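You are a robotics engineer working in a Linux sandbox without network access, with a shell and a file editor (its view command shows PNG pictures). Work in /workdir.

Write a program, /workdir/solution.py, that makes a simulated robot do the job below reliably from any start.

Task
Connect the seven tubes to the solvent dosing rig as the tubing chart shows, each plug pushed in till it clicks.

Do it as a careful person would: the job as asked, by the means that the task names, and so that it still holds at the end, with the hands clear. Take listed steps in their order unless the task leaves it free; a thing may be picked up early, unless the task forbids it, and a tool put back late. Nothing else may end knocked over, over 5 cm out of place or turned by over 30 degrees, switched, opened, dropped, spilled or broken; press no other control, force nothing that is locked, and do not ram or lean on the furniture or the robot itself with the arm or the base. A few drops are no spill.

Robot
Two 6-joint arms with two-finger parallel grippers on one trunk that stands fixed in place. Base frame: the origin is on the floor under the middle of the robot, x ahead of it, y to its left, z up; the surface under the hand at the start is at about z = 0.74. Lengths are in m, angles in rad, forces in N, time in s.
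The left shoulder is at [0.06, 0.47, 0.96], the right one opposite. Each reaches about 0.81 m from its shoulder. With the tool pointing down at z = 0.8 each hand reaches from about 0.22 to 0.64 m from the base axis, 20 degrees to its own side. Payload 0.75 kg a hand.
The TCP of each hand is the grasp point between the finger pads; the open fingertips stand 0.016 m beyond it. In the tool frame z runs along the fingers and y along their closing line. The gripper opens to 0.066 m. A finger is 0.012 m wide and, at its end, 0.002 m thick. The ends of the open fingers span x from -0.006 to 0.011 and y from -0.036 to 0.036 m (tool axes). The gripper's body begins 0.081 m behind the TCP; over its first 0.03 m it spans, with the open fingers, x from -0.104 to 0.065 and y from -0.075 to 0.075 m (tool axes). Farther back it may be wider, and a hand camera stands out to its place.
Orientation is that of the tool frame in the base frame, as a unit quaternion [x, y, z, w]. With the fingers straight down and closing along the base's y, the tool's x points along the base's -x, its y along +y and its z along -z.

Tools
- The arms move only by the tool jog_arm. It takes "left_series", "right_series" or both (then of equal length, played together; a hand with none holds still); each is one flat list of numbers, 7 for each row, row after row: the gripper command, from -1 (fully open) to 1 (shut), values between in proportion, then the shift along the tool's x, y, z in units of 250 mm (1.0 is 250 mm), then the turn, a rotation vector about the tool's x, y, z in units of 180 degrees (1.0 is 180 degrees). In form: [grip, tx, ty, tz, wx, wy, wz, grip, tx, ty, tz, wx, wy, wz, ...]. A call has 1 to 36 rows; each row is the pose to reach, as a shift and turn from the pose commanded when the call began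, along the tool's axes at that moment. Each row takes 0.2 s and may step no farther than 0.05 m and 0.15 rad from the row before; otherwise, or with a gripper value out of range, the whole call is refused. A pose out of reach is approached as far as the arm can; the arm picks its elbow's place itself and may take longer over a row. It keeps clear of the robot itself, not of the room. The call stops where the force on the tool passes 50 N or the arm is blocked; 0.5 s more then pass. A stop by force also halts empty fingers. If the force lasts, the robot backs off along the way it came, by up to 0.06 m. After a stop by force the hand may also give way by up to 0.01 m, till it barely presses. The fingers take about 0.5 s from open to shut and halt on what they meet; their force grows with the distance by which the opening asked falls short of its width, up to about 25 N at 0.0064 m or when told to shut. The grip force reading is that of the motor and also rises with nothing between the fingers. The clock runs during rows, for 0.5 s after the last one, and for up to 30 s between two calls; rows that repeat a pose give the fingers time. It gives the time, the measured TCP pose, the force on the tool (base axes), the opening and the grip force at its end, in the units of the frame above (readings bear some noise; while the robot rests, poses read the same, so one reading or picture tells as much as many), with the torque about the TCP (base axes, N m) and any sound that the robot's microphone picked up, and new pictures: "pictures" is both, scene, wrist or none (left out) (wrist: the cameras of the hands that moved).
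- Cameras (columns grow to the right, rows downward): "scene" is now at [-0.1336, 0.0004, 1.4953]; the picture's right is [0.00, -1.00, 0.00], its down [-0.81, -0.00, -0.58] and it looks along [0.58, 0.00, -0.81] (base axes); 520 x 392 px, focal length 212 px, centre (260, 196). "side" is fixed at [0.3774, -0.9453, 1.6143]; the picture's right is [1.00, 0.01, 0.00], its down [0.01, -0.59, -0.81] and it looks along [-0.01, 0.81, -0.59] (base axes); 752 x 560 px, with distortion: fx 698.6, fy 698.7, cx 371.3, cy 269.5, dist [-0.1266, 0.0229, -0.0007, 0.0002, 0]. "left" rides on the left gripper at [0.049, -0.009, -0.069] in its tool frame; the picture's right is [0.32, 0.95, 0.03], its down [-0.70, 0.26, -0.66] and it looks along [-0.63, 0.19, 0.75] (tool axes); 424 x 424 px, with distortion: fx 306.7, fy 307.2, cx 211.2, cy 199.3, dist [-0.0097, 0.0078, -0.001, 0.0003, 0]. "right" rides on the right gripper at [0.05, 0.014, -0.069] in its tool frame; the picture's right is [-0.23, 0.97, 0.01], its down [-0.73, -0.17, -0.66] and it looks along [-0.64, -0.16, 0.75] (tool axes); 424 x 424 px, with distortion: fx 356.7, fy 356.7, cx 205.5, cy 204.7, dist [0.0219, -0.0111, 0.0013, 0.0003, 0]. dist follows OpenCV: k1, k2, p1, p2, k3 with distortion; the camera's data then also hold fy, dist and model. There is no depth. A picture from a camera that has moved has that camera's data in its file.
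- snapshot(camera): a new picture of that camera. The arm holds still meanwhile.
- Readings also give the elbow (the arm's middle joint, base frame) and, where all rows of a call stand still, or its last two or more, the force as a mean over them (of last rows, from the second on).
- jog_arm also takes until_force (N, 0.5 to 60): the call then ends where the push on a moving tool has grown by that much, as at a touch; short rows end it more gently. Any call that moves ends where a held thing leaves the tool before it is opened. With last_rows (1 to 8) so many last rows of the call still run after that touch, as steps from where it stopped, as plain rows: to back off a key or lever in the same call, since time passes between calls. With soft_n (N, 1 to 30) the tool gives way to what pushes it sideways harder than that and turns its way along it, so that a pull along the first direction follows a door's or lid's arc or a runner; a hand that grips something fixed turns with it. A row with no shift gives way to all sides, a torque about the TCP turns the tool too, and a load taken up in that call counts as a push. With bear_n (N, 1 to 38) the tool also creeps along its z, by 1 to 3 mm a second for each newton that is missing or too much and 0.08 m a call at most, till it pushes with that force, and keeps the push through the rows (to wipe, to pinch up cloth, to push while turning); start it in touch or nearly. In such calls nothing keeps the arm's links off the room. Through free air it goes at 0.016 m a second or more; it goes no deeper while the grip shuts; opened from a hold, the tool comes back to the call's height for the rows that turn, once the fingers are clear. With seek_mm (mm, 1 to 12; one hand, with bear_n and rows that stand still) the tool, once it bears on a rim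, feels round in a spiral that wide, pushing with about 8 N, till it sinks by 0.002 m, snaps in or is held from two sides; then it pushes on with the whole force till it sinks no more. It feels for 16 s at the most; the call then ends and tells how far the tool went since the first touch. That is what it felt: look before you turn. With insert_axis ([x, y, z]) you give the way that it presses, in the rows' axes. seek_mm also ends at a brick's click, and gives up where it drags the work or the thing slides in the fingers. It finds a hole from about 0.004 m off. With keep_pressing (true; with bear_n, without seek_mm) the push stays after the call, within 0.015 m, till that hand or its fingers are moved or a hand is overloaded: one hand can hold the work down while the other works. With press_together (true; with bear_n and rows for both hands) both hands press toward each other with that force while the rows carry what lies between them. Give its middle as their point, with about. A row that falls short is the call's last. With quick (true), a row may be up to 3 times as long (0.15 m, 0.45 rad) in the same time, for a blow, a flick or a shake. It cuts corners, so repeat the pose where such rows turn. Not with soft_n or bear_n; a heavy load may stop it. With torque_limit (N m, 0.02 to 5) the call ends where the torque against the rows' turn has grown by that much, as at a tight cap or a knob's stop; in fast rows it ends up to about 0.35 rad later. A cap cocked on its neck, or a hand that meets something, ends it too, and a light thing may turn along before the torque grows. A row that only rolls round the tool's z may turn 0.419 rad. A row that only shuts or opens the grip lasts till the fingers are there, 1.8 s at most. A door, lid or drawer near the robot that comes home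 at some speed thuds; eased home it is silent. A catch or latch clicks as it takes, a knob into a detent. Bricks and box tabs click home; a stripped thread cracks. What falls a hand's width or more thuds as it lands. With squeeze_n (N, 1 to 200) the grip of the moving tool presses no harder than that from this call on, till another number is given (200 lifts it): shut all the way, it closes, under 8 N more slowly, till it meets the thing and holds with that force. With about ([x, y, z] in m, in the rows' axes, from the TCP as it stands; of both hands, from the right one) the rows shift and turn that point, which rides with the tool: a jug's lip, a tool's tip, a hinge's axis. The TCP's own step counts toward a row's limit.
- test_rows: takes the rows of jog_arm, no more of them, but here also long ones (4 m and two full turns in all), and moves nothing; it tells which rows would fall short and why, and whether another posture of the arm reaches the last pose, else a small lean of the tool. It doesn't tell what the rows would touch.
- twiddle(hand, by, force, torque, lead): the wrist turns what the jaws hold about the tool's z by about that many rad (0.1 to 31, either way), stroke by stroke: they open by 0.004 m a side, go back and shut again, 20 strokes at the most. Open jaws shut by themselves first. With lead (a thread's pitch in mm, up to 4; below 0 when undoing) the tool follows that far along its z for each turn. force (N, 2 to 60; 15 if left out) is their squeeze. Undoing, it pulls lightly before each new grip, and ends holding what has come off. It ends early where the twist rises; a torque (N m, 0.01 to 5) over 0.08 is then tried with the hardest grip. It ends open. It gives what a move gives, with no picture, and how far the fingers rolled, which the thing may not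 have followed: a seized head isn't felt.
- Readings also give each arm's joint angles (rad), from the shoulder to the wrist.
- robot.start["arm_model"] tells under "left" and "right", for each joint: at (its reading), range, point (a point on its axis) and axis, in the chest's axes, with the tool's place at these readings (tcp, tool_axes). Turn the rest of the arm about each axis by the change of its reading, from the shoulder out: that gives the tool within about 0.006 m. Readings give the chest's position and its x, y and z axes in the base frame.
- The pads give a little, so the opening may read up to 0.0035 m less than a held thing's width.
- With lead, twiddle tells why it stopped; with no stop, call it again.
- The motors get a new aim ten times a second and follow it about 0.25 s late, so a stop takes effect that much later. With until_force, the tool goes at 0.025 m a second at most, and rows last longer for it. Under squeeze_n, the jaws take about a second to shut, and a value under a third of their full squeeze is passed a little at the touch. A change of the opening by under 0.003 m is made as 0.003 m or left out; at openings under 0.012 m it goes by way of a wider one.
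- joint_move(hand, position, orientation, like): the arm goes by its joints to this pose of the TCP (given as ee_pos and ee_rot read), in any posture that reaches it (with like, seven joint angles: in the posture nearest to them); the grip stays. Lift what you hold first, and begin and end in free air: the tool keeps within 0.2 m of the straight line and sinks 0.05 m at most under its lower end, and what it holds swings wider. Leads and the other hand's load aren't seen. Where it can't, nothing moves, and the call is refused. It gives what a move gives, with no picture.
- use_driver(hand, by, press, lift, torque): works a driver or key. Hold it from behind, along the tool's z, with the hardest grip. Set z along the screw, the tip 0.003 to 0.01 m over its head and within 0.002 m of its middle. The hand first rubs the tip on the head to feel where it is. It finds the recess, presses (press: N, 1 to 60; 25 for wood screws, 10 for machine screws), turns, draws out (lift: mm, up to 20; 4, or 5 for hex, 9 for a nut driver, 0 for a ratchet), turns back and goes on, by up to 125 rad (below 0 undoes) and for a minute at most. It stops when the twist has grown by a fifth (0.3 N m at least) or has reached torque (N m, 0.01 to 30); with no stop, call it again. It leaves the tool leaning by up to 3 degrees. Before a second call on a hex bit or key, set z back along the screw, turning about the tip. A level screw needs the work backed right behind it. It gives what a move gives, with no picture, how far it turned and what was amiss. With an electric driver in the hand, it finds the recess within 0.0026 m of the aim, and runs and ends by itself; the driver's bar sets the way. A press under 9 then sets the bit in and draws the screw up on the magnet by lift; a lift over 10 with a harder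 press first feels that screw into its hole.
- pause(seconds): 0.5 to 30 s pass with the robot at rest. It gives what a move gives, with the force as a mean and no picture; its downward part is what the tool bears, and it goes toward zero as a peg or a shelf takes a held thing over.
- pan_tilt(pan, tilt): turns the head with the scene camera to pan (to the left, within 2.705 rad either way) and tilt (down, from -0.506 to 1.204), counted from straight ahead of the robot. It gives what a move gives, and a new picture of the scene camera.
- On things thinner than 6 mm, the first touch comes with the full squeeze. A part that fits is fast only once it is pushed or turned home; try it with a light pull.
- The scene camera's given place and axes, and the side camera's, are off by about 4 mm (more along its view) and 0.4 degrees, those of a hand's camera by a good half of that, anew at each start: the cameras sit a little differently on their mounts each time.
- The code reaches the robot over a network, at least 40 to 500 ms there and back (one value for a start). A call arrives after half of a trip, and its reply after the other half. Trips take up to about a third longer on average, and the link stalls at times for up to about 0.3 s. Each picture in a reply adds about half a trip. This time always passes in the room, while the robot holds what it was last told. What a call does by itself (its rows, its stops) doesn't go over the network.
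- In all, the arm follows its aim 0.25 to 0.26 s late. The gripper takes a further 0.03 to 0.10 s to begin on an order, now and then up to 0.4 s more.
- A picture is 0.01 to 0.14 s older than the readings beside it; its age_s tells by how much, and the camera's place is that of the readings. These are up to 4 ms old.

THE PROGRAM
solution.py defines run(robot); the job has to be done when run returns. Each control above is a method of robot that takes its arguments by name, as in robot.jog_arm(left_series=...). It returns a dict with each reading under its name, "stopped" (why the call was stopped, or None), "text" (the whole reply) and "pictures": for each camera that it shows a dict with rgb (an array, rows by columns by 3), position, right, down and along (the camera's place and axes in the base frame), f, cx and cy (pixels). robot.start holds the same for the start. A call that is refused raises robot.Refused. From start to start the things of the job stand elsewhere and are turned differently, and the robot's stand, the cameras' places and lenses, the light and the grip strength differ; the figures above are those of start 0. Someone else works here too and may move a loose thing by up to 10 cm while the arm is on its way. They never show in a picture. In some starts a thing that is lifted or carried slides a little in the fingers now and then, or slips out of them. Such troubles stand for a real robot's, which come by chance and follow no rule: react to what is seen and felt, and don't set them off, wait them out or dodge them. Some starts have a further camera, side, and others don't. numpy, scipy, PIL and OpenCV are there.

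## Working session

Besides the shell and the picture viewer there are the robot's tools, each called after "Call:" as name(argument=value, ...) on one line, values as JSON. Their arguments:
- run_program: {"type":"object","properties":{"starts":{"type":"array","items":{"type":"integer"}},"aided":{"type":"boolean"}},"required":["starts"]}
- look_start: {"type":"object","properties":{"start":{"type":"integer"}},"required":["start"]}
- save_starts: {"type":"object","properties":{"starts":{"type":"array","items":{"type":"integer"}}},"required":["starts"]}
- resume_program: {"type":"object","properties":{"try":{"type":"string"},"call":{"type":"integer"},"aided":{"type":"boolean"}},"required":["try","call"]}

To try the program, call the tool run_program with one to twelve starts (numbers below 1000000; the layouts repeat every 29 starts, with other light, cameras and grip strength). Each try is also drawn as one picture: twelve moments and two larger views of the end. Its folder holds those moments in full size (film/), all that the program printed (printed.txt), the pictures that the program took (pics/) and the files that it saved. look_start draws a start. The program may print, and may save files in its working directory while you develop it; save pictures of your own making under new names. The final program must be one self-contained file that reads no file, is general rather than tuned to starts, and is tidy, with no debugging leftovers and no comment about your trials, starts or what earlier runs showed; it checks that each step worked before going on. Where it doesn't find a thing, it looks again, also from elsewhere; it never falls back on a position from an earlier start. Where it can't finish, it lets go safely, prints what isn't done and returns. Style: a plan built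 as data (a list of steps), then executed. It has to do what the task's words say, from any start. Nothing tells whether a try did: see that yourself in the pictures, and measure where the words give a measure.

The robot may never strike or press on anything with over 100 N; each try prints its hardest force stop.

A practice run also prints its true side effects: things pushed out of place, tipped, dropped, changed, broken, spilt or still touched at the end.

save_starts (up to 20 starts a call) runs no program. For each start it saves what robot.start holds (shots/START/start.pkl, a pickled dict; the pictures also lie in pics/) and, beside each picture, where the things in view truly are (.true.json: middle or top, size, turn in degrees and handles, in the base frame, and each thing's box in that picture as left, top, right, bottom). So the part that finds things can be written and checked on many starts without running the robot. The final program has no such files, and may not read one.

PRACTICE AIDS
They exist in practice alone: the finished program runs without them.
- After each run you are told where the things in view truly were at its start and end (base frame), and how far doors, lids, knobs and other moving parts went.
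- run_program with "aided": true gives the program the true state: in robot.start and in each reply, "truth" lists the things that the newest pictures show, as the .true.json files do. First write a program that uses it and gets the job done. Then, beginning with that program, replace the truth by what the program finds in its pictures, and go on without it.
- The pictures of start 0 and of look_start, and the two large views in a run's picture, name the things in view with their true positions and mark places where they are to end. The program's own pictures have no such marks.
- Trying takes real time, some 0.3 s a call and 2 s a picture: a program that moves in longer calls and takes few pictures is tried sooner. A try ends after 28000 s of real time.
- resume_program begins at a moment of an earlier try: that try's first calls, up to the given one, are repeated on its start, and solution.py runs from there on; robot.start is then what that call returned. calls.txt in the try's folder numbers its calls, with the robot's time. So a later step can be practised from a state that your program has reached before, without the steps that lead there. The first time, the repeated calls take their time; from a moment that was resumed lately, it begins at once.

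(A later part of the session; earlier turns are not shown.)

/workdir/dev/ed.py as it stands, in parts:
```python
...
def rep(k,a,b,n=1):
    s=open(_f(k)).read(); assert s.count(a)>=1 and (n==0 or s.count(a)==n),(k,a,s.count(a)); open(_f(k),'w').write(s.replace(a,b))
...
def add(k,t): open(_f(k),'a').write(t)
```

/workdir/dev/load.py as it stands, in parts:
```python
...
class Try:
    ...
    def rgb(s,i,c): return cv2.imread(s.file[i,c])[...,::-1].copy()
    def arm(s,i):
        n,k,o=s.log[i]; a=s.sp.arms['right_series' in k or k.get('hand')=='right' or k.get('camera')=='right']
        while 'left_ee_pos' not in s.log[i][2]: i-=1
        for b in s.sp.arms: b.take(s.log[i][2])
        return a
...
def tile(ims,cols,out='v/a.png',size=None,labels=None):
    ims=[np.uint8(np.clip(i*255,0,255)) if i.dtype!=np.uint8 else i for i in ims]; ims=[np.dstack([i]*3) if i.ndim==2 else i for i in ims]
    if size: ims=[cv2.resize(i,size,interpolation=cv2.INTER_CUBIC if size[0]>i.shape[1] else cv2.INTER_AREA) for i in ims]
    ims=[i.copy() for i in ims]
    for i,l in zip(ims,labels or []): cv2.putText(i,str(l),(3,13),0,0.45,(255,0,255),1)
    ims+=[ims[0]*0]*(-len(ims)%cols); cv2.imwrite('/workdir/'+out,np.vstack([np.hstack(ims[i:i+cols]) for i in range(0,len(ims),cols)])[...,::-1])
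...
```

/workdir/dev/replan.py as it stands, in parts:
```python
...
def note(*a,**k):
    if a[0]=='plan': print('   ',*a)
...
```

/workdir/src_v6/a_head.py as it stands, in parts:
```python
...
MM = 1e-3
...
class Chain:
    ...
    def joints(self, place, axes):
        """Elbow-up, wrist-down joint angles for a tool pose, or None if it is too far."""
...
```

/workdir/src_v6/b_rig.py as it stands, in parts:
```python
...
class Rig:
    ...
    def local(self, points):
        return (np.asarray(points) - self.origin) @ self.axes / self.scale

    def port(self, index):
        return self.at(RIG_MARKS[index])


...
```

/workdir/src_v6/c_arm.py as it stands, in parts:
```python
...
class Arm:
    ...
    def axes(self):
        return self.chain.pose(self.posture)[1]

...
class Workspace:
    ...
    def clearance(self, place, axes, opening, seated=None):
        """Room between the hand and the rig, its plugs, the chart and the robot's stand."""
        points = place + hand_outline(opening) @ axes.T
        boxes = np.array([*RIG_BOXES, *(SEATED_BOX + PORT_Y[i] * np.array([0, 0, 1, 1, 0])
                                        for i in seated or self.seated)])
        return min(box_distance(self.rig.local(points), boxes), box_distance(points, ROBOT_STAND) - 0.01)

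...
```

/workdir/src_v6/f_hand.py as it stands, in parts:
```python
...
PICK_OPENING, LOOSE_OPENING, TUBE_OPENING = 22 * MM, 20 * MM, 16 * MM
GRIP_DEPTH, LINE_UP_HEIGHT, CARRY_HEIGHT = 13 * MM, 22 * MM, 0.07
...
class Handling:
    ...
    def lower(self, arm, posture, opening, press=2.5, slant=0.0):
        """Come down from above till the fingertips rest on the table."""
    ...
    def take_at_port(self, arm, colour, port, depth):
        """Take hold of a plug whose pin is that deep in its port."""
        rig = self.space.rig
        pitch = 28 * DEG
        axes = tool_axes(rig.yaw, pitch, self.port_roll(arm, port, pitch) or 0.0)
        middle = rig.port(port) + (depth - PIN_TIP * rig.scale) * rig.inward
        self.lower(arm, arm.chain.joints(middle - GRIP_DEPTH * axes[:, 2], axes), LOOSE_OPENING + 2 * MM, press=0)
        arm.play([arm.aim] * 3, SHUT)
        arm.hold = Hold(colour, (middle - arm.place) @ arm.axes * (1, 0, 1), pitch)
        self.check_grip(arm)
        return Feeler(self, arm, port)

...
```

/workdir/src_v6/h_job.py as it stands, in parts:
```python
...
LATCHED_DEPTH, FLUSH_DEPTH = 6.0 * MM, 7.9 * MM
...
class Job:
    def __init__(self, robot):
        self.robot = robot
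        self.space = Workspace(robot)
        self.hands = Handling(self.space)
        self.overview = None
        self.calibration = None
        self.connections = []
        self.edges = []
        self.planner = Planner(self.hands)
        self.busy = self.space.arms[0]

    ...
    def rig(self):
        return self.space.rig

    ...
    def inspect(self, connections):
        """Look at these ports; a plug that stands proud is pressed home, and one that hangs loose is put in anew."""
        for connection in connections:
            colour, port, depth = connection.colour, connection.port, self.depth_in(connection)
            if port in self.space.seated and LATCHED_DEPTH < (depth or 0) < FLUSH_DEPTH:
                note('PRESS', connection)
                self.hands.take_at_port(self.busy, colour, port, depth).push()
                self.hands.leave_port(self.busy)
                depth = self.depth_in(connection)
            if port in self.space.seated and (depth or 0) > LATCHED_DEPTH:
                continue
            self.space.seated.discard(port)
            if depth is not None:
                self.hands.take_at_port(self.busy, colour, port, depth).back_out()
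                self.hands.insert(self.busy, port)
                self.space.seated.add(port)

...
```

```bash
cd /workdir; cat > /tmp/a.py <<'E'
exec(open('dev/load.py').read())
names=[os.path.basename(d) for d in sorted(glob.glob('runs/016_*')+glob.glob('runs/015_*')+glob.glob('runs/014_*'))]
out=[]
for name in names:
    try: t=Try(name)
    except Exception as e: continue
    kinds={}
    kind=None
    for l in t.out:
        if 'MOVE' in l: kind=l.split('MOVE')[1].split()[0]
        if 'lowered' in l and l.startswith('['):
            i=int(l[1:].split()[0]); cs=[]
            for j in range(i-4,i+1):
                n,k,o=t.log[j]
                if n!='jog_arm': continue
                a=t.arm(j); cs.append(t.sp.clearance(a.place,a.axes,a.gap))
            out.append((min(cs)*1e3,name,i,kind))
out.sort()
print(len(out))
for o in [o for o in out if o[3]!='rake'][:12]: print(o)
for o in [o for o in out if o[3]=='rake'][:5]: print(o)
E
python3 /tmp/a.py | cut -c1-260; cat dev/build.sh; cat dev/final.sh; cat dev/ed.py
```

```text
697
(np.float64(4.974988443334819), '014_start0', 64, 'insert')
(np.float64(5.14313642986299), '015_start25', 168, 'insert')
(np.float64(5.2828368583907785), '015_start22', 257, 'drag')
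(np.float64(5.457593430181586), '016_start563', 246, 'drag')
(np.float64(5.582519999741179), '014_start5', 119, 'drag')
(np.float64(5.705820807163377), '014_start17', 249, 'drag')
(np.float64(6.189871486852581), '014_start7', 132, 'drag')
(np.float64(6.254306342240168), '014_start14', 30, 'drag')
(np.float64(6.271870569006412), '016_start469', 261, 'drag')
(np.float64(6.580675624291312), '016_start469', 127, 'drag')
(np.float64(6.696124021065153), '014_start0', 126, 'drag')
(np.float64(6.799981909490804), '014_start16', 243, 'drag')
(np.float64(1.039632489590659), '016_start531', 208, 'rake')
(np.float64(2.7591669406246813), '016_start350', 30, 'rake')
(np.float64(2.90238068300552), '014_start2', 30, 'rake')
(np.float64(2.9979938659318677), '016_start516', 30, 'rake')
(np.float64(3.9363085875409363), '015_start20', 146, 'rake')
cd /workdir; cat src/*.py > solution.py; echo "$1" >> solution.py; cat dev/tail.py >> solution.py; python3 -c "import ast;ast.parse(open('solution.py').read())"
cd /workdir; cat src/*.py | grep -v '^ *note(' > ${1:-solution.py}
python3 - ${1:-solution.py} <<'PY'
import ast,re,sys
s=open(sys.argv[1]).read(); t=ast.parse(s)
names=set()
for n in ast.walk(t):
    if isinstance(n,(ast.FunctionDef,ast.ClassDef)): names.add(n.name)
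    if isinstance(n,ast.Name) and isinstance(n.ctx,ast.Store): names.add(n.id)
    if isinstance(n,ast.Attribute) and isinstance(n.ctx,ast.Store): names.add(n.attr)
    if isinstance(n,ast.alias): names.add(n.asname or n.name)
print('used once:',[n for n in names if len(re.findall(r'\b'+n+r'\b',s))<2])
for f in ast.walk(t):
    if isinstance(f,ast.FunctionDef):
        st={n.id for n in ast.walk(f) if isinstance(n,ast.Name) and isinstance(n.ctx,ast.Store)}|{a.arg for a in f.args.args}
        ld={n.id for n in ast.walk(f) if isinstance(n,ast.Name) and isinstance(n.ctx,ast.Load)}
        if st-ld-{'_','self'}: print(f.name,st-ld-{'_','self'})
print(len(s.split('\n')),'lines; longest',max(map(len,s.split('\n'))),'over 130:',sum(len(l)>130 for l in s.split('\n')),'note' in s,'_tb' in s)
PY
import glob
def _f(k): return glob.glob(f'/workdir/src/{k}_*.py')[0]
def rep(k,a,b,n=1):
    s=open(_f(k)).read(); assert s.count(a)>=1 and (n==0 or s.count(a)==n),(k,a,s.count(a)); open(_f(k),'w').write(s.replace(a,b))
def span(k,a,b,new):
    s=open(_f(k)).read(); assert s.count(a)==1,(k,a,s.count(a)); i=s.index(a); j=s.index(b,i+1) if b else len(s); open(_f(k),'w').write(s[:i]+new+s[j:])
def add(k,t): open(_f(k),'a').write(t)
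```

```bash
cd /workdir; cat > /tmp/e.py <<'E'
exec(open('dev/ed.py').read())
rep('f','''        self.lower(arm, arm.chain.joints(middle - GRIP_DEPTH * axes[:, 2], axes), LOOSE_OPENING + 2 * MM, press=0)
''','''        posture = arm.chain.joints(middle - GRIP_DEPTH * axes[:, 2], axes)
        self.lower(arm, posture, PICK_OPENING, press=0, slant=0.6)
''')
rep('f','''"""Take hold of a plug whose pin is that deep in its port."""''','''"""Take hold of a plug whose pin is that deep in its port, coming from in front to keep off the tanks."""''')
rep('h','''        self.edges = []
''','''        self.edges = []
        self.pressed = set()
''')
rep('h','''            if port in self.space.seated and LATCHED_DEPTH < (depth or 0) < FLUSH_DEPTH:
                note('PRESS', connection)
''','''            if port in self.space.seated - self.pressed and LATCHED_DEPTH < (depth or 0) < FLUSH_DEPTH:
                note('PRESS', connection)
                self.pressed.add(port)
''')
E
python3 /tmp/e.py && bash dev/build.sh "FLUSH_DEPTH = 20 * MM"
```

```text
(no output)
```

Call:
run_program(starts=[2900,4335,3106,3310], aided=true)

```text
start 2900: the program ran to its end; ended at 1764 s after 777 calls; force stops 0; side effects: none; picture: runs/021_start2900/film.png
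truly, at the start (base frame, m): red tube middle [0.348, 0.199, 0.744]; red tube plug middle [0.344, 0.394, 0.746], turned -61.0 degrees; red tube plug middle [0.368, -0.01, 0.746], turned -30.0 degrees; orange tube middle [0.237, 0.024, 0.742]; orange tube plug middle [0.237, 0.241, 0.746], turned 27.0 degrees; orange tube plug middle [0.23, -0.181, 0.746], turned 49.0 degrees; yellow tube middle [0.433, 0.16, 0.742]; yellow tube plug middle [0.49, 0.378, 0.746], turned -23.0 degrees; yellow tube plug middle [0.376, -0.059, 0.746], turned -30.0 degrees; green tube middle [0.339, 0.037, 0.747]; green tube plug middle [0.3, 0.258, 0.746], turned 16.0 degrees; green tube plug middle [0.356, -0.193, 0.746], turned -175.0 degrees; blue tube middle [0.444, 0.065, 0.744]; blue tube plug middle [0.487, 0.288, 0.746], turned -7.0 degrees; blue tube plug middle [0.442, -0.161, 0.746], turned -5.0 degrees; purple tube middle [0.275, 0.22, 0.742]
truly, at the end (base frame, m): red tube middle [0.396, 0.313, 0.765]; red tube plug middle [0.506, 0.433, 0.784], turned -91.0 degrees; red tube plug middle [0.503, 0.223, 0.784], turned 89.0 degrees; orange tube middle [0.391, 0.294, 0.762]; orange tube plug middle [0.505, 0.373, 0.784], turned -91.0 degrees; orange tube plug middle [0.503, 0.192, 0.784], turned 89.0 degrees; yellow tube middle [0.406, 0.327, 0.761]; yellow tube plug middle [0.505, 0.312, 0.784], turned -90.0 degrees; yellow tube plug middle [0.504, 0.254, 0.784], turned -90.0 degrees; green tube middle [0.393, 0.029, 0.76]; green tube plug middle [0.502, 0.13, 0.784], turned -90.0 degrees; green tube plug middle [0.499, -0.076, 0.784], turned -91.0 degrees; blue tube middle [0.409, 0.013, 0.759]; blue tube plug middle [0.503, 0.161, 0.784], turned -92.0 degrees;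 blue tube plug middle [0.499, -0.136, 0.784], turned 91.0 degrees; purple tube middle [0.405, -0.049, 0.763]
All seven tubes are connected as the chart shows.

start 4335: the program ran to its end; ended at 1715 s after 692 calls; force stops 0; side effects: none; picture: runs/021_start4335/film.png
truly, at the start (base frame, m): red tube middle [0.395, 0.218, 0.743]; red tube plug middle [0.429, 0.438, 0.746], turned -24.0 degrees; red tube plug middle [0.431, -0.006, 0.746], turned 5.0 degrees; orange tube middle [0.301, 0.1, 0.743]; orange tube plug middle [0.286, 0.332, 0.746], turned 4.0 degrees; orange tube plug middle [0.318, -0.131, 0.746], turned 4.0 degrees; yellow tube middle [0.492, 0.323, 0.743]; yellow tube plug middle [0.443, 0.55, 0.746], turned 12.0 degrees; yellow tube plug middle [0.541, 0.097, 0.746], turned 12.0 degrees; green tube middle [0.354, 0.107, 0.743]; green tube plug middle [0.343, 0.339, 0.746], turned 2.0 degrees; green tube plug middle [0.368, -0.125, 0.746], turned 3.0 degrees; blue tube middle [0.48, 0.12, 0.744]; blue tube plug middle [0.526, 0.344, 0.747], turned -23.0 degrees; blue tube plug middle [0.456, -0.109, 0.746], turned -14.0 degrees; purple tube middle [0.331, 0.282, 0.743]
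truly, at the end (base frame, m): red tube middle [0.432, 0.374, 0.761]; red tube plug middle [0.538, 0.485, 0.785], turned -89.0 degrees; red tube plug middle [0.544, 0.271, 0.785], turned 93.0 degrees; orange tube middle [0.428, 0.331, 0.766]; orange tube plug middle [0.54, 0.423, 0.785], turned -88.0 degrees; orange tube plug middle [0.544, 0.24, 0.785], turned 91.0 degrees; yellow tube middle [0.425, 0.326, 0.762]; yellow tube plug middle [0.541, 0.362, 0.785], turned -88.0 degrees; yellow tube plug middle [0.543, 0.303, 0.785], turned 92.0 degrees; green tube middle [0.438, 0.069, 0.763]; green tube plug middle [0.546, 0.177, 0.785], turned -88.0 degrees; green tube plug middle [0.551, -0.033, 0.785], turned 92.0 degrees; blue tube middle [0.455, 0.055, 0.765]; blue tube plug middle [0.545, 0.208, 0.785], turned -87.0 degrees; blue tube plug middle [0.553, -0.094, 0.785], turned 90.0 degrees; purple tube middle [0.455, -0.007, 0.77]
All seven tubes are connected as the chart shows.

start 3106: the program ran to its end; ended at 1702 s after 733 calls; force stops 1, the hardest at 61 N; side effects: none; picture: runs/021_start3106/film.png
truly, at the start (base frame, m): red tube middle [0.349, 0.121, 0.734]; red tube plug middle [0.378, 0.348, 0.737], turned -8.0 degrees; red tube plug middle [0.361, -0.107, 0.737], turned 13.0 degrees; orange tube middle [0.226, 0.049, 0.734]; orange tube plug middle [0.252, 0.278, 0.737], turned -6.0 degrees; orange tube plug middle [0.201, -0.181, 0.737], turned -6.0 degrees; yellow tube middle [0.456, 0.165, 0.734]; yellow tube plug middle [0.489, 0.392, 0.737], turned -4.0 degrees; yellow tube plug middle [0.462, -0.059, 0.737], turned 13.0 degrees; green tube middle [0.29, 0.047, 0.734]; green tube plug middle [0.332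, 0.273, 0.737], turned -11.0 degrees; green tube plug middle [0.302, -0.173, 0.737], turned 33.0 degrees; blue tube middle [0.41, 0.059, 0.735]; blue tube plug middle [0.514, 0.221, 0.738], turned -61.0 degrees; blue tube plug middle [0.364, -0.15, 0.738], turned -37.0 degrees; purple tube middle [0.271, 0.17, 0.734]
truly, at the end (base frame, m): red tube middle [0.416, 0.295, 0.753]; red tube plug middle [0.537, 0.376, 0.774], turned -97.0 degrees; red tube plug middle [0.513, 0.176, 0.774], turned 84.0 degrees; orange tube middle [0.407, 0.247, 0.754]; orange tube plug middle [0.53, 0.318, 0.774], turned -97.0 degrees; orange tube plug middle [0.51, 0.146, 0.774], turned -98.0 degrees; yellow tube middle [0.413, 0.26, 0.751]; yellow tube plug middle [0.524, 0.261, 0.774], turned -97.0 degrees; yellow tube plug middle [0.517, 0.205, 0.774], turned 84.0 degrees; green tube middle [0.381, 0.006, 0.752]; green tube plug middle [0.503, 0.087, 0.774], turned -96.0 degrees; green tube plug middle [0.479, -0.109, 0.774], turned 82.0 degrees; blue tube middle [0.405, -0.042, 0.752]; blue tube plug middle [0.506, 0.117, 0.774], turned -95.0 degrees; blue tube plug middle [0.472, -0.167, 0.775], turned 78.0 degrees; purple tube middle [0.385, -0.072, 0.754]
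Setback: the right arm was stopped: stopped in row 4 (right hand): the force on the tool passed its limit at 61 N (the readings are from after the stop); the commanded pose is now the measured one
Setback with the orange tube: the tube can't be taken as it lies
All seven tubes are connected as the chart shows.

start 3310: the program ran to its end; ended at 1561 s after 657 calls; force stops 0; side effects: none; picture: runs/021_start3310/film.png
truly, at the start (base frame, m): red tube middle [0.439, 0.209, 0.735]; red tube plug middle [0.481, 0.424, 0.737], turned 31.0 degrees; red tube plug middle [0.398, -0.015, 0.736], turned -1.0 degrees; orange tube middle [0.296, 0.119, 0.733]; orange tube plug middle [0.311, 0.349, 0.736], turned -1.0 degrees; orange tube plug middle [0.285, -0.109, 0.736], turned -13.0 degrees; yellow tube middle [0.473, 0.206, 0.733]; yellow tube plug middle [0.539, 0.405, 0.736], turned -63.0 degrees; yellow tube plug middle [0.449, -0.017, 0.736], turned -25.0 degrees; green tube middle [0.367, -0.016, 0.733]; green tube plug middle [0.389, 0.212, 0.736], turned -3.0 degrees; green tube plug middle [0.399, -0.237, 0.736], turned 29.0 degrees; blue tube middle [0.528, 0.046, 0.733]; blue tube plug middle [0.511, 0.273, 0.736], turned 12.0 degrees; blue tube plug middle [0.484, -0.176, 0.736], turned -24.0 degrees; purple tube middle [0.323, 0.123, 0.734]
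truly, at the end (base frame, m): red tube middle [0.463, 0.31, 0.753]; red tube plug middle [0.582, 0.416, 0.773], turned 86.0 degrees; red tube plug middle [0.568, 0.214, 0.773], turned -94.0 degrees; orange tube middle [0.457, 0.279, 0.755]; orange tube plug middle [0.578, 0.358, 0.773], turned -94.0 degrees; orange tube plug middle [0.565, 0.184, 0.773], turned 86.0 degrees; yellow tube middle [0.455, 0.291, 0.752]; yellow tube plug middle [0.574, 0.3, 0.773], turned -94.0 degrees; yellow tube plug middle [0.57, 0.244, 0.773], turned -94.0 degrees; green tube middle [0.443, 0.036, 0.752]; green tube plug middle [0.561, 0.125, 0.773], turned -90.0 degrees; green tube plug middle [0.547, -0.073, 0.773], turned 85.0 degrees; blue tube middle [0.457, 0.018, 0.75]; blue tube plug middle [0.563, 0.154, 0.773], turned -90.0 degrees; blue tube plug middle [0.543, -0.131, 0.774], turned 84.0 degrees; purple tube middle [0.453, -0.041, 0.758]
All seven tubes are connected as the chart shows.
```

```bash
cd /workdir; n=$(grep -n "61 N" runs/021_start3106/out.txt | head -1 | cut -d: -f1); sed -n $((n-14)),$((n+14))p runs/021_start3106/out.txt | cut -c1-200
```

```text
[88 245.4]  push 25 [10.  -0.5  0.1] [-23.4, 3.1, -0.1] 0.011
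[89 247.1]  slack [10.  -0.2 -0.1]
[93 255.7] survey 0 2 red46 ora46 yel46 gre46 blu44 pur46 bla46 -0.32
[93 255.7] plan bla*15:1.20 gre15:0.06 yel*15:0.55 red*15:0.37 pur15:0.06 ora0:0.09
[93 255.7] MOVE drag black tube to valve OUT left 1 (-0.144+0.061j) (-0.12+0.18j) -4
[95 266.2] close black [-0.1  1.  -4.3] None match None crowd 0.0
[98 270.4] lowered [-0.6  0.4 -0.4] [ 0.2 -0.1  0.1] [-2.5, 2.1, 4.8]
[99 271.9] pinched 0.002 -0.5
[106 285.1] survey 0 2 red46 ora46 yel46 gre46 blu44 pur46 bla46 -0.32
[106 285.1] plan bla*15:0.81 gre15:0.06 yel*15:0.54 red*15:0.37 pur15:0.06 ora0:0.09
[106 285.1] MOVE drag black tube to pump IN right 14 (-0.095-0.12j) (-0.04-0.18j) -12
[108 298.9] close black [-0.4 -0.3 -4.3] None match None crowd 0.0
[111 302.9] lowered [-1.   0.5 -0.6] [-0.2  0.1  0.1] [-1.7, -1.6, 3.1]
[112 304.4] pinched 0.002 -0.5
[118 318.4]    !! jog_arm stopped in row 4 (right hand): the force on the tool passed its limit at 61 N (the readings are from after the stop); the commanded pose is now the measured one 
[118 318.4] SETBACK None the right arm was stopped: stopped in row 4 (right hand): the force on the tool passed its limit at 61 N (the readings are from after the stop); the commanded pose is now the 
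[123 337.5] survey 1 4 red46 ora44?? yel44 gre46 blu42 pur46 bla46 -0.32
[123 337.5] plan yel*15:0.50 red*15:0.36 ora*0:1.52 bla*0:0.62 gre*0:0.38 pur15:0.06
[123 337.5] MOVE drag orange tube to valve 3 right 13 (-0.269-0.293j) (0.04-0.12j) 0
[124 355.4] close orange [-8.6 -1.8 -4.3] None match None crowd 0.0
[124 355.4] SETBACK orange the tube can't be taken as it lies 
[126 362.4] survey 0 2 red46 ora46 yel46 gre46 blu44 pur46 bla46 -0.32
[126 362.4] plan bla*0:0.77 gre15:0.06 yel*15:0.55 red*15:0.37 pur15:0.06 ora0:0.09
[126 362.4] MOVE drag black tube to pump IN right 15 (-0.11-0.294j) (-0.04-0.12j) -18
[128 374.9] close black [ 0.5 -0.5  0. ] 14 match 0.81 crowd 0.0
[132 380.6] lowered [-1.4  2.3  0.4] [-0.5  0.2  0.3] [-0.5, -0.3, 0.7]
[133 382.1] pinched 0.011 0.1
[140 397.4] survey 0 2 red46 ora46 yel46 gre46 blu44 pur46 bla46 -0.32
[140 397.4] plan gre15:0.10 yel*15:0.54 red*15:0.37 bla0:0.51 pur15:0.06 ora0:0.09
```

View /workdir/runs/021_start3106/film.png

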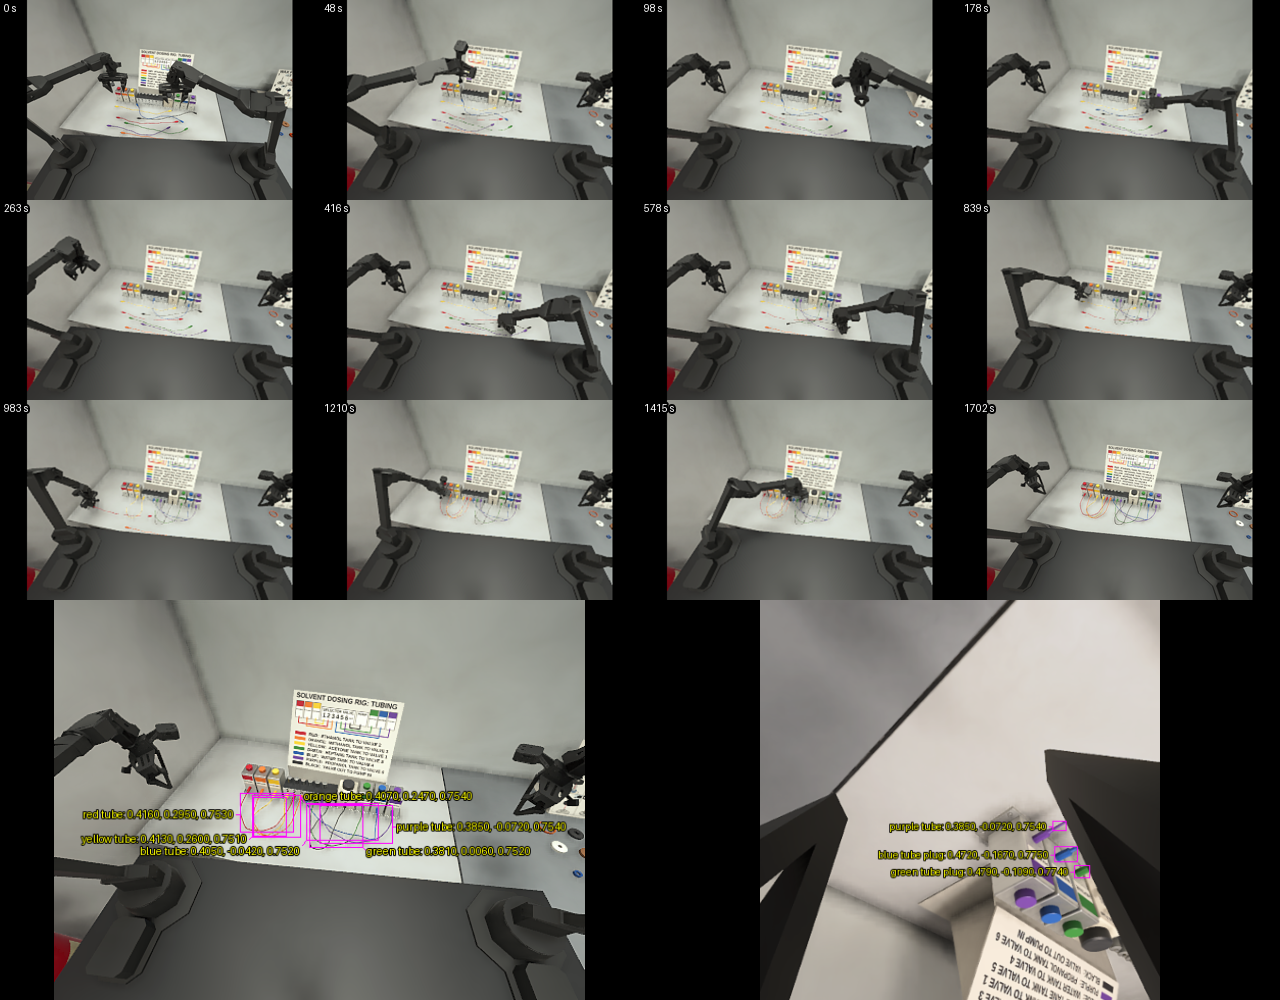

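```bash
cd /workdir; cat > /tmp/a.py <<'E'
exec(open('dev/load.py').read())
t=Try('021_start3106')
for i in range(108,124):
    n,k,o=t.log[i]
    a=t.arm(i)
    rows=np.array(k.get('left_series',k.get('right_series',[]))).reshape(-1,7)
    ax=t.rig.axes.T@a.axes
    print(i,n,a.name,len(rows),'loc',np.round(t.rig.local(a.place)*1e3),'z',np.round(ax[:,2],2),'y',np.round(ax[:,1],2),'F',o[a.name+'_wrist_force'],'gap',a.gap,o.get('heard'),list(o['pictures']))
ims=[t.rgb(i,c) for (i,c) in sorted(t.file) if 104<=i<=126 and c!='scene']
tile(ims,3,labels=[k for k in sorted(t.file) if 104<=k[0]<=126 and k[1]!='scene'])
E
python3 /tmp/a.py | cut -c1-200
```

```text
108 jog_arm right 25 loc [-107. -103.   70.] z [ 0.25 -0.04 -0.97] y [0.95 0.19 0.24] F [-4.0, -5.0, 0.1] gap 0.0658 None ['right']
109 jog_arm right 3 loc [ -98. -119.   26.] z [ 0.07 -0.19 -0.98] y [0.94 0.33 0.  ] F [-3.9, -5.4, 0.7] gap 0.0158 None []
110 jog_arm right 4 loc [ -96. -118.   -5.] z [ 0.07 -0.19 -0.98] y [0.94 0.34 0.  ] F [-2.0, -3.3, 0.3] gap 0.0158 None []
111 jog_arm right 2 loc [ -96. -117.  -26.] z [ 0.07 -0.19 -0.98] y [0.94 0.33 0.  ] F [-1.7, -1.6, 3.1] gap 0.0158 None []
112 jog_arm right 3 loc [ -98. -118.  -26.] z [ 0.06 -0.2  -0.98] y [ 0.94  0.33 -0.01] F [-4.9, -6.3, 5.3] gap 0.002 None []
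113 jog_arm right 2 loc [-100. -121.   -7.] z [ 0.06 -0.21 -0.98] y [ 0.95  0.33 -0.02] F [3.1, 4.9, -1.8] gap 0.002 None []
114 jog_arm right 10 loc [-126. -266.   19.] z [ 0.09 -0.11 -0.99] y [0.98 0.16 0.08] F [18.6, 22.4, -1.7] gap 0.0015 None []
115 jog_arm right 3 loc [-125. -266.  -10.] z [ 0.09 -0.11 -0.99] y [0.98 0.16 0.07] F [14.6, 17.9, 2.7] gap 0.0015 None []
116 jog_arm right 2 loc [-121. -266.   -9.] z [ 0.1  -0.1  -0.99] y [0.99 0.14 0.08] F [16.6, 19.7, 3.7] gap 0.015 None []
117 jog_arm right 5 loc [-112. -261.   58.] z [ 0.12 -0.08 -0.99] y [0.98 0.13 0.11] F [11.2, 8.0, -7.6] gap 0.0176 None []
118 jog_arm right 25 loc [ -93. -255.   88.] z [ 0.15  0.   -0.99] y [0.92 0.36 0.14] F [0.6, -0.1, 0.2] gap 0.0653 None ['right']
119 jog_arm right 21 loc [-201. -323.  322.] z [-0.14 -0.35 -0.93] y [-0.93  0.37 -0.  ] F [-0.6, 0.6, -1.8] gap 0.066 None ['right']
120 jog_arm left 7 loc [-188.  410.  323.] z [-0.12  0.35 -0.93] y [0.93 0.36 0.01] F [-2.2, 0.0, -2.2] gap 0.066 None ['left']
121 jog_arm left 6 loc [-232.  406.  259.] z [ 0.13 -0.11 -0.99] y [0.71 0.7  0.02] F [2.8, 0.2, 0.9] gap 0.066 None []
122 jog_arm right 8 loc [-330. -273.  169.] z [-0.07 -0.03 -1.  ] y [-0.48  0.88  0.01] F [0.6, 2.8, 0.8] gap 0.066 None ['right']
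123 jog_arm right 12 loc [-766. -286.  166.] z [-0.07 -0.03 -1.  ] y [-0.48  0.88  0.01] F [3.1, -2.5, -1.7] gap 0.066 None ['right']
```

View /workdir/v/a.png

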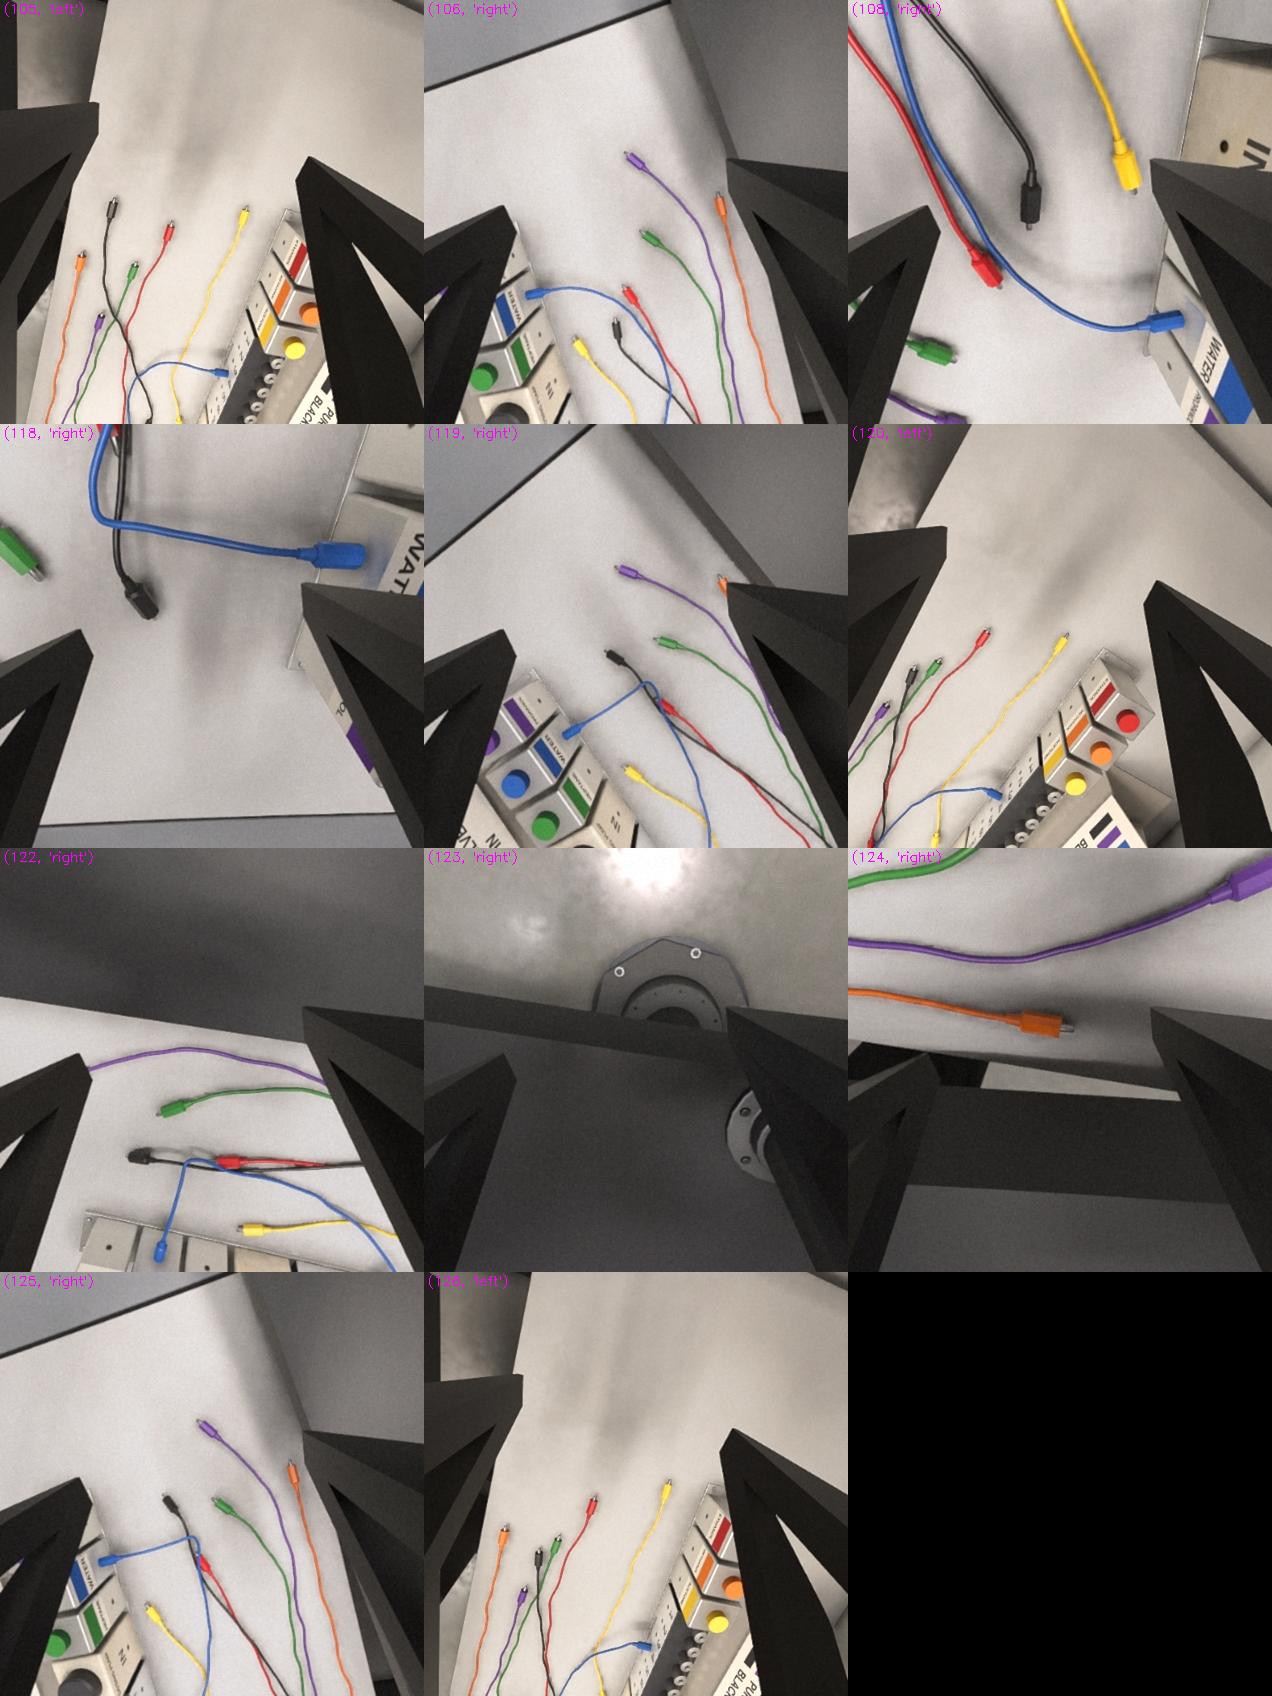

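```bash
cd /workdir; cat src/g_plan.py
```

```text
# ------------------------------------------------------------------- planning
# A plug that is lifted out from under a connected tube hooks it and pulls it taut.
# So the order of the tubes is planned, and some are first drawn out of the way.
# Costs are in rough units of trouble: 1 is a move that will probably go wrong.

LEFT_LIMIT, RIGHT_LIMIT = 0.53, -0.44
DRAGS = np.add.outer([-0.14, -0.09, -0.045, 0, 0.045, 0.1],
                     1j * np.array([-0.3, -0.24, -0.18, -0.12, -0.06, 0, 0.06, 0.12, 0.18, 0.24, 0.3])).ravel()
DRAG_COST, EARLY_COST, OUT_OF_REACH = 0.25, 0.25, 12.0


@dataclass
class Move:
    """Insert the plug at a node of a tube, or drag or rake that node by a shift and a turn."""
    kind: str
    tube: Tube
    node: int
    shift: complex = 0
    turn: float = 0
    arm: Arm = None
    posture: np.ndarray = None
    goal: np.ndarray = None

    @property
    def spot(self):
        return self.tube.line[self.node]


@dataclass
class Step:
    """A tube's turn in the plan: which option and end it begins with, and whether its drag can't wait till then."""
    tube: Tube
    cost: float
    option: int
    end: int
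    early: bool


def ahead(shifts, chords):
    """How far shifts along the rig go toward the rest of a tube, which lies along chords."""
    return shifts.imag * np.interp(np.sin(np.angle(chords)), (-0.7, -0.3, 0.3, 0.7), (-1, 0, 0, 1))


def cornering(spots, yaws):
    """Whether the hand would meet the rig if it took what lies there: 0 to 1."""
    return ramp(abs(spots - 1j * np.clip(spots.imag, -0.38, 0.38)) - 0.045 * abs(np.sin(yaws)), 0.045, 0.02)


def snagging(lines, starts, goals, other, fast):
    """Cost of carrying a point of each line from start to goal, over another tube that may lie across it."""
    points, along = spaced(other, 40), np.linspace(0, TUBE_LENGTH, 40)
    nodes = np.c_[lines, (lines[:, 1:] + lines[:, :-1]) / 2]
    starts, goals = starts[:, None], np.broadcast_to(goals, starts.shape)[:, None]
    way = np.sign((goals - starts).imag)
    haul = way * (goals - points).imag
    gaps = reduce(np.minimum, (abs(node[:, None] - points) for node in nodes.T))
    hooked = (ramp(gaps, 0.028 if fast else 0.014, 0.009)
              * ramp(way * (points - starts).imag, -0.035 if fast else -0.01, -0.005) * ramp(haul, 0, 0.04))
    near = np.abs(starts - points).min(1)
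    if not fast:
        by_plug = ramp(np.abs(starts - other[[0, -1]]).min(1), 0.035, 0.025)
        return (hooked * (0.05 + haul)).max(1) + (0.35 + 0.4 * by_plug) * ramp(near, 0.018, 0.008)
    taut = np.maximum(abs(goals - other[0]) - along, abs(goals - other[-1]) - along[::-1])
    return (hooked * (5 * haul + 1.5 * ramp(taut, -0.06, 0))).max(1) + 0.6 * ramp(near, 0.032, 0.01)


class Options:
    """The ways to deal with one tube: as it lies (the first), or after a drag or a rake; from either end."""

    def __init__(self, planner, tube):
        self.planner, self.tube = planner, tube
        self.moves, self.own, self.among = [], None, None
        self.in_way, self.early = {}, np.zeros(1)
        self.weigh([Move("insert", tube, 0)], tube.line[None], np.zeros(1))

    def likely_moves(self):
        """Rakes near the rig, and drags that stay on the table and don't push much tube ahead.

        An end that hangs over the edge has to come up in one go, or it slides back.
        """
        tube, edge, hanging = self.tube, self.planner.edge, self.planner.hanging(self.tube)
        for node, (spot, yaw) in enumerate(zip(tube.line, bearings(tube.line, tube.seated))):
            takeable = node in tube.plugs if node in ENDS else 0.015 < spot.real - edge < (0.09 if hanging else 1)
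            if not takeable or any(abs(node - end) <= 6 for end in tube.seated):
                continue
            if node not in ENDS and spot.real > -0.085:
                yield Move("rake", tube, node, -np.clip(0.1 + spot.real, 0.05, 0.085))
            level = np.clip(-np.pi / 2 - yaw, -1.5, 1.5)
            shifts = np.unique(np.maximum(DRAGS.real, 0.15 if hanging else edge + 0.055 - spot.real) + 1j * DRAGS.imag)
            for shift, turn in product(shifts, [level] if abs(level) < 0.5 else [level, 0]):
                goal = spot + shift
                pushed = max(abs(end - node) * ahead(shift, tube.line[end] - spot) for end in tube.loose)
                if (cornering(spot - 0.01, yaw) < 1 and pushed < 0.62 and (abs(shift) > 0.03 or abs(turn) > 0.5)
                        and goal.real < -0.09 and RIGHT_LIMIT < goal.imag < LEFT_LIMIT):
                    yield Move("drag", tube, node, shift, turn)

    def add_drags(self):
        tube, planner, moves = self.tube, self.planner, list(self.likely_moves())
        if not moves:
            return
        nodes, shifts, turns = (np.array([getattr(move, name) for move in moves]) for name in ("node", "shift", "turn"))
        spots, before = tube.line[nodes], np.tile(tube.line, (len(moves), 1))
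        lines = drawn(before, nodes, spots + shifts, turns, tube.seated)
        inner = np.min([abs(nodes - end) for end in tube.loose], axis=0)
        efforts = (DRAG_COST + 0.1 * planner.drags[tube.colour] + 0.3 * abs(shifts) + 0.6 * abs(shifts.real)
                   + 0.05 * np.minimum(inner, 5) + 4 * abs(lines[np.arange(len(moves)), nodes] - spots - shifts)
                   + planner.misgiving(tube, spots))
        pinch = np.array([0.2 if move.kind == "rake" else 0.4 if move.node in ENDS else 1.2 for move in moves])
        early = np.full(len(moves), EARLY_COST)
        for other in planner.others(tube):
            now = pinch * (1 + len(other.seated)) * ramp(distance_to(other.line, spots), 0.02, 0.009)
            now += snagging(before, spots, spots + shifts, other.line, False)
            then = (0.9 + 3 * pinch ** 2) * ramp(distance_to(other.loop, spots) - 0.008 * pinch, 0.032, 0.01)
            then += snagging(before, spots, spots + shifts, other.loop, True)
            self.in_way[other] = np.c_[[0, 0], [now, then]]
            early += now if other.loose else then
            early += sum(0.5 * ramp(abs(lines - other.line[end]).min(1), 0.035, 0.018) for end in other.loose)
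        self.early = np.r_[0, early]
        for end in tube.loose:
            pushed = ahead(shifts, tube.line[end] - spots) * abs(nodes - end) / (NODES - 1)
            efforts += planner.bulging(before, lines, 2 * pushed)
        for end in tube.seated:
            slack = abs(nodes - end) * TUBE_LENGTH / (NODES - 1) - abs(spots + shifts - tube.line[end])
            efforts += 5 * ramp(slack, 0.04, 0.01) + ramp(slack / abs(nodes - end), 0.012, 0.018) * (inner > 0)
        self.weigh(self.moves[:1] + moves, np.r_[[tube.line], lines], np.r_[0, efforts])

    def weigh(self, moves, lines, efforts):
        """Costs by option and first end: its own, and those due to each other tube while loose and once connected."""
        tube, planner = self.tube, self.planner
        self.moves = moves
        self.own = np.repeat(efforts[:, None], len(tube.loose), axis=1)
        self.among = {other: np.zeros((2, *self.own.shape)) for other in planner.others(tube)}
        for column, first in enumerate(tube.loose):
            steps = [(lines, first, tube.seated)]
            if not tube.seated:
                turns = -bearings(lines, [])[:, first] - np.pi * (first == 0)
                after = drawn(lines, np.full(len(lines), first), SEATS[tube.ports[first]], turns, release=False)
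                steps.append((after, NODES - 1 - first, [first]))
                carried = SEATS[tube.ports[first]] - lines[:, first]
                pushed = ahead(carried, lines[:, NODES - 1 - first] - lines[:, first])
                self.own[:, column] += 0.3 * abs(carried) + planner.bulging(lines, after, pushed)
            for state, end, seated in steps:
                cost = planner.awkwardness(tube, state, end, seated)
                if end == first:
                    cost[0] = 0.1 * cost[0] + planner.misgiving(tube, state[0, end])
                    cost[0] += 0 if planner.insertion(tube, end) else OUT_OF_REACH
                self.own[:, column] += cost
                goal = SEATS[tube.ports[end]] - 0.03
                for other, costs in self.among.items():
                    for fast, line in enumerate((other.line, other.loop)):
                        costs[fast, :, column] += snagging(state, state[:, end], goal, line, fast)

    def best(self, waiting):
        """The best step for this tube while the tubes in waiting are still loose."""
        late = sum(costs[int(other not in waiting)] for other, costs in self.in_way.items())
        costs = self.own + sum(costs[int(other not in waiting)] for other, costs in self.among.items())
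        costs = costs + np.minimum(self.early, late)[:, None]
        option, column = np.unravel_index(costs.argmin(), costs.shape)
        return Step(self.tube, costs[option, column], option, self.tube.loose[column], (self.early < late)[option])


class Planner:
    def __init__(self, hands):
        self.hands = hands
        self.tubes, self.edge = [], None
        self.drags = Counter()
        self.tried = []

    def others(self, tube):
        return [other for other in self.tubes if other is not tube]

    def remember(self, move):
        self.tried.append((move.tube.colour, move.spot))
        self.drags[move.tube.colour] += move.kind != "insert"

    def misgiving(self, tube, spots):
        """Cost of trying again where this tube has been tried and still lies."""
        return sum(0.8 * ramp(abs(spots - spot), 0.018, 0.008) for colour, spot in self.tried if colour == tube.colour)

    def hanging(self, tube):
        return any(tube.line[end].real < self.edge - 0.02 for end in tube.loose)

    def bulging(self, before, after, pushed):
        """Cost of pushing a tube so far ahead of the hand that it may bow out over the table's edge."""
        room = np.minimum(before.real.min(1), after.real.min(1)) - self.edge - 0.12 * pushed
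        return 2 * ramp(room, 0.035, 0) * ramp(pushed, 0.02, 0.12)

    def awkwardness(self, tube, lines, end, seated):
        """Cost of taking the plug at this end of each line, for its place and heading alone."""
        spots, yaws = lines[:, end], bearings(lines, seated)[:, end] + np.pi * (end == 0)
        cells = np.round([spots.real / 0.02, spots.imag / 0.03, yaws / 0.3]).T
        handy = np.array([self.handy(tube.ports[end], *cell) for cell in cells])
        return (np.maximum(cornering(spots, yaws), ~handy) + ramp(abs(yaws), 125 * DEG, 170 * DEG)
                + 0.3 * ramp(spots.real - self.edge, 0.04, 0.015)
                + np.interp(lines.real.min(1) - self.edge, (-0.3, -0.005, 0.008), (8, 2, 0))
                + np.interp(np.maximum(spots.imag - LEFT_LIMIT, RIGHT_LIMIT - spots.imag), (0, 0.05, 0.3), (0, 1, 12)))

    @cache
    def handy(self, port, x, y, yaw):
        """Whether a plug that lies in this cell can go straight into the port."""
        rig = self.hands.space.rig
        return bool(self.hands.way_to_insert(raised(rig, complex(0.02 * x, 0.03 * y), 0), rig.yaw + 0.3 * yaw, port))

    def insertion(self, tube, end):
        return end in tube.plugs and self.work_out(Move("insert", tube, end))

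    def work_out(self, move, place=None, yaw=None):
        """The move with an arm and its postures, or None; place and yaw give its node as seen from near."""
        rig, tube, plug = self.hands.space.rig, move.tube, move.tube.plugs.get(move.node)
        if place is None:
            place = plug.place if plug else raised(rig, move.spot, 2 * MM)
            yaw = plug.yaw if plug else rig.yaw + bearings(tube.line, [])[move.node]
        shift = rig.axes @ (move.shift.real, move.shift.imag, 0) * rig.scale
        if move.kind == "insert":
            way = self.hands.way_to_insert(place, yaw, tube.ports[move.node], move.arm)
        elif move.kind == "drag":
            way = self.hands.way_to_drag(place, yaw, shift, move.turn, PICK_OPENING if plug else TUBE_OPENING)
        else:
            way = self.hands.way_to_rake(place, shift)
        return way and Move(move.kind, tube, move.node, move.shift, move.turn, *way)

    def next_move(self, tubes, edge):
        self.tubes, self.edge = tubes, edge
        options = {tube: Options(self, tube) for tube in tubes if tube.loose}
        if any(step.cost > DRAG_COST + 0.1 for step in self.best_order(options)):
            for choices in options.values():
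                choices.add_drags()
        while options:
            steps = self.best_order(options)
            step = max(steps, key=lambda step: step.early or (step.option > 0 and step.cost > 1))
            choices = options[step.tube]
            move = self.work_out(choices.moves[step.option]) if step.option else self.insertion(step.tube, step.end)
            if move:
                note('plan', ' '.join(f"{s.tube.colour[:3]}{'*' * bool(s.option)}{'!' * bool(s.early)}{s.end}:{s.cost:.2f}" for s in steps))
                return move
            if step.option:
                choices.own[step.option] = np.inf
            else:
                del options[step.tube]
        return None

    def best_order(self, options):
        """The cheapest order of steps; it pays to go on with a tube that is half done or was just moved."""
        latest = self.tried[-1][0] if self.tried else None

        @cache
        def rest(waiting):
            orders = []
            for tube in (tube for tube in options if tube in waiting):
                later = waiting - {tube}
                step, (cost, steps) = options[tube].best(later), rest(later)
                delay = sum(0.3 * len(other.seated) + 0.03 * (other.colour == latest) for other in later)
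                orders.append((cost + step.cost + delay, [step, *steps]))
            return min(orders, key=lambda order: order[0], default=(0, []))

        return rest(frozenset(options))[1]
```

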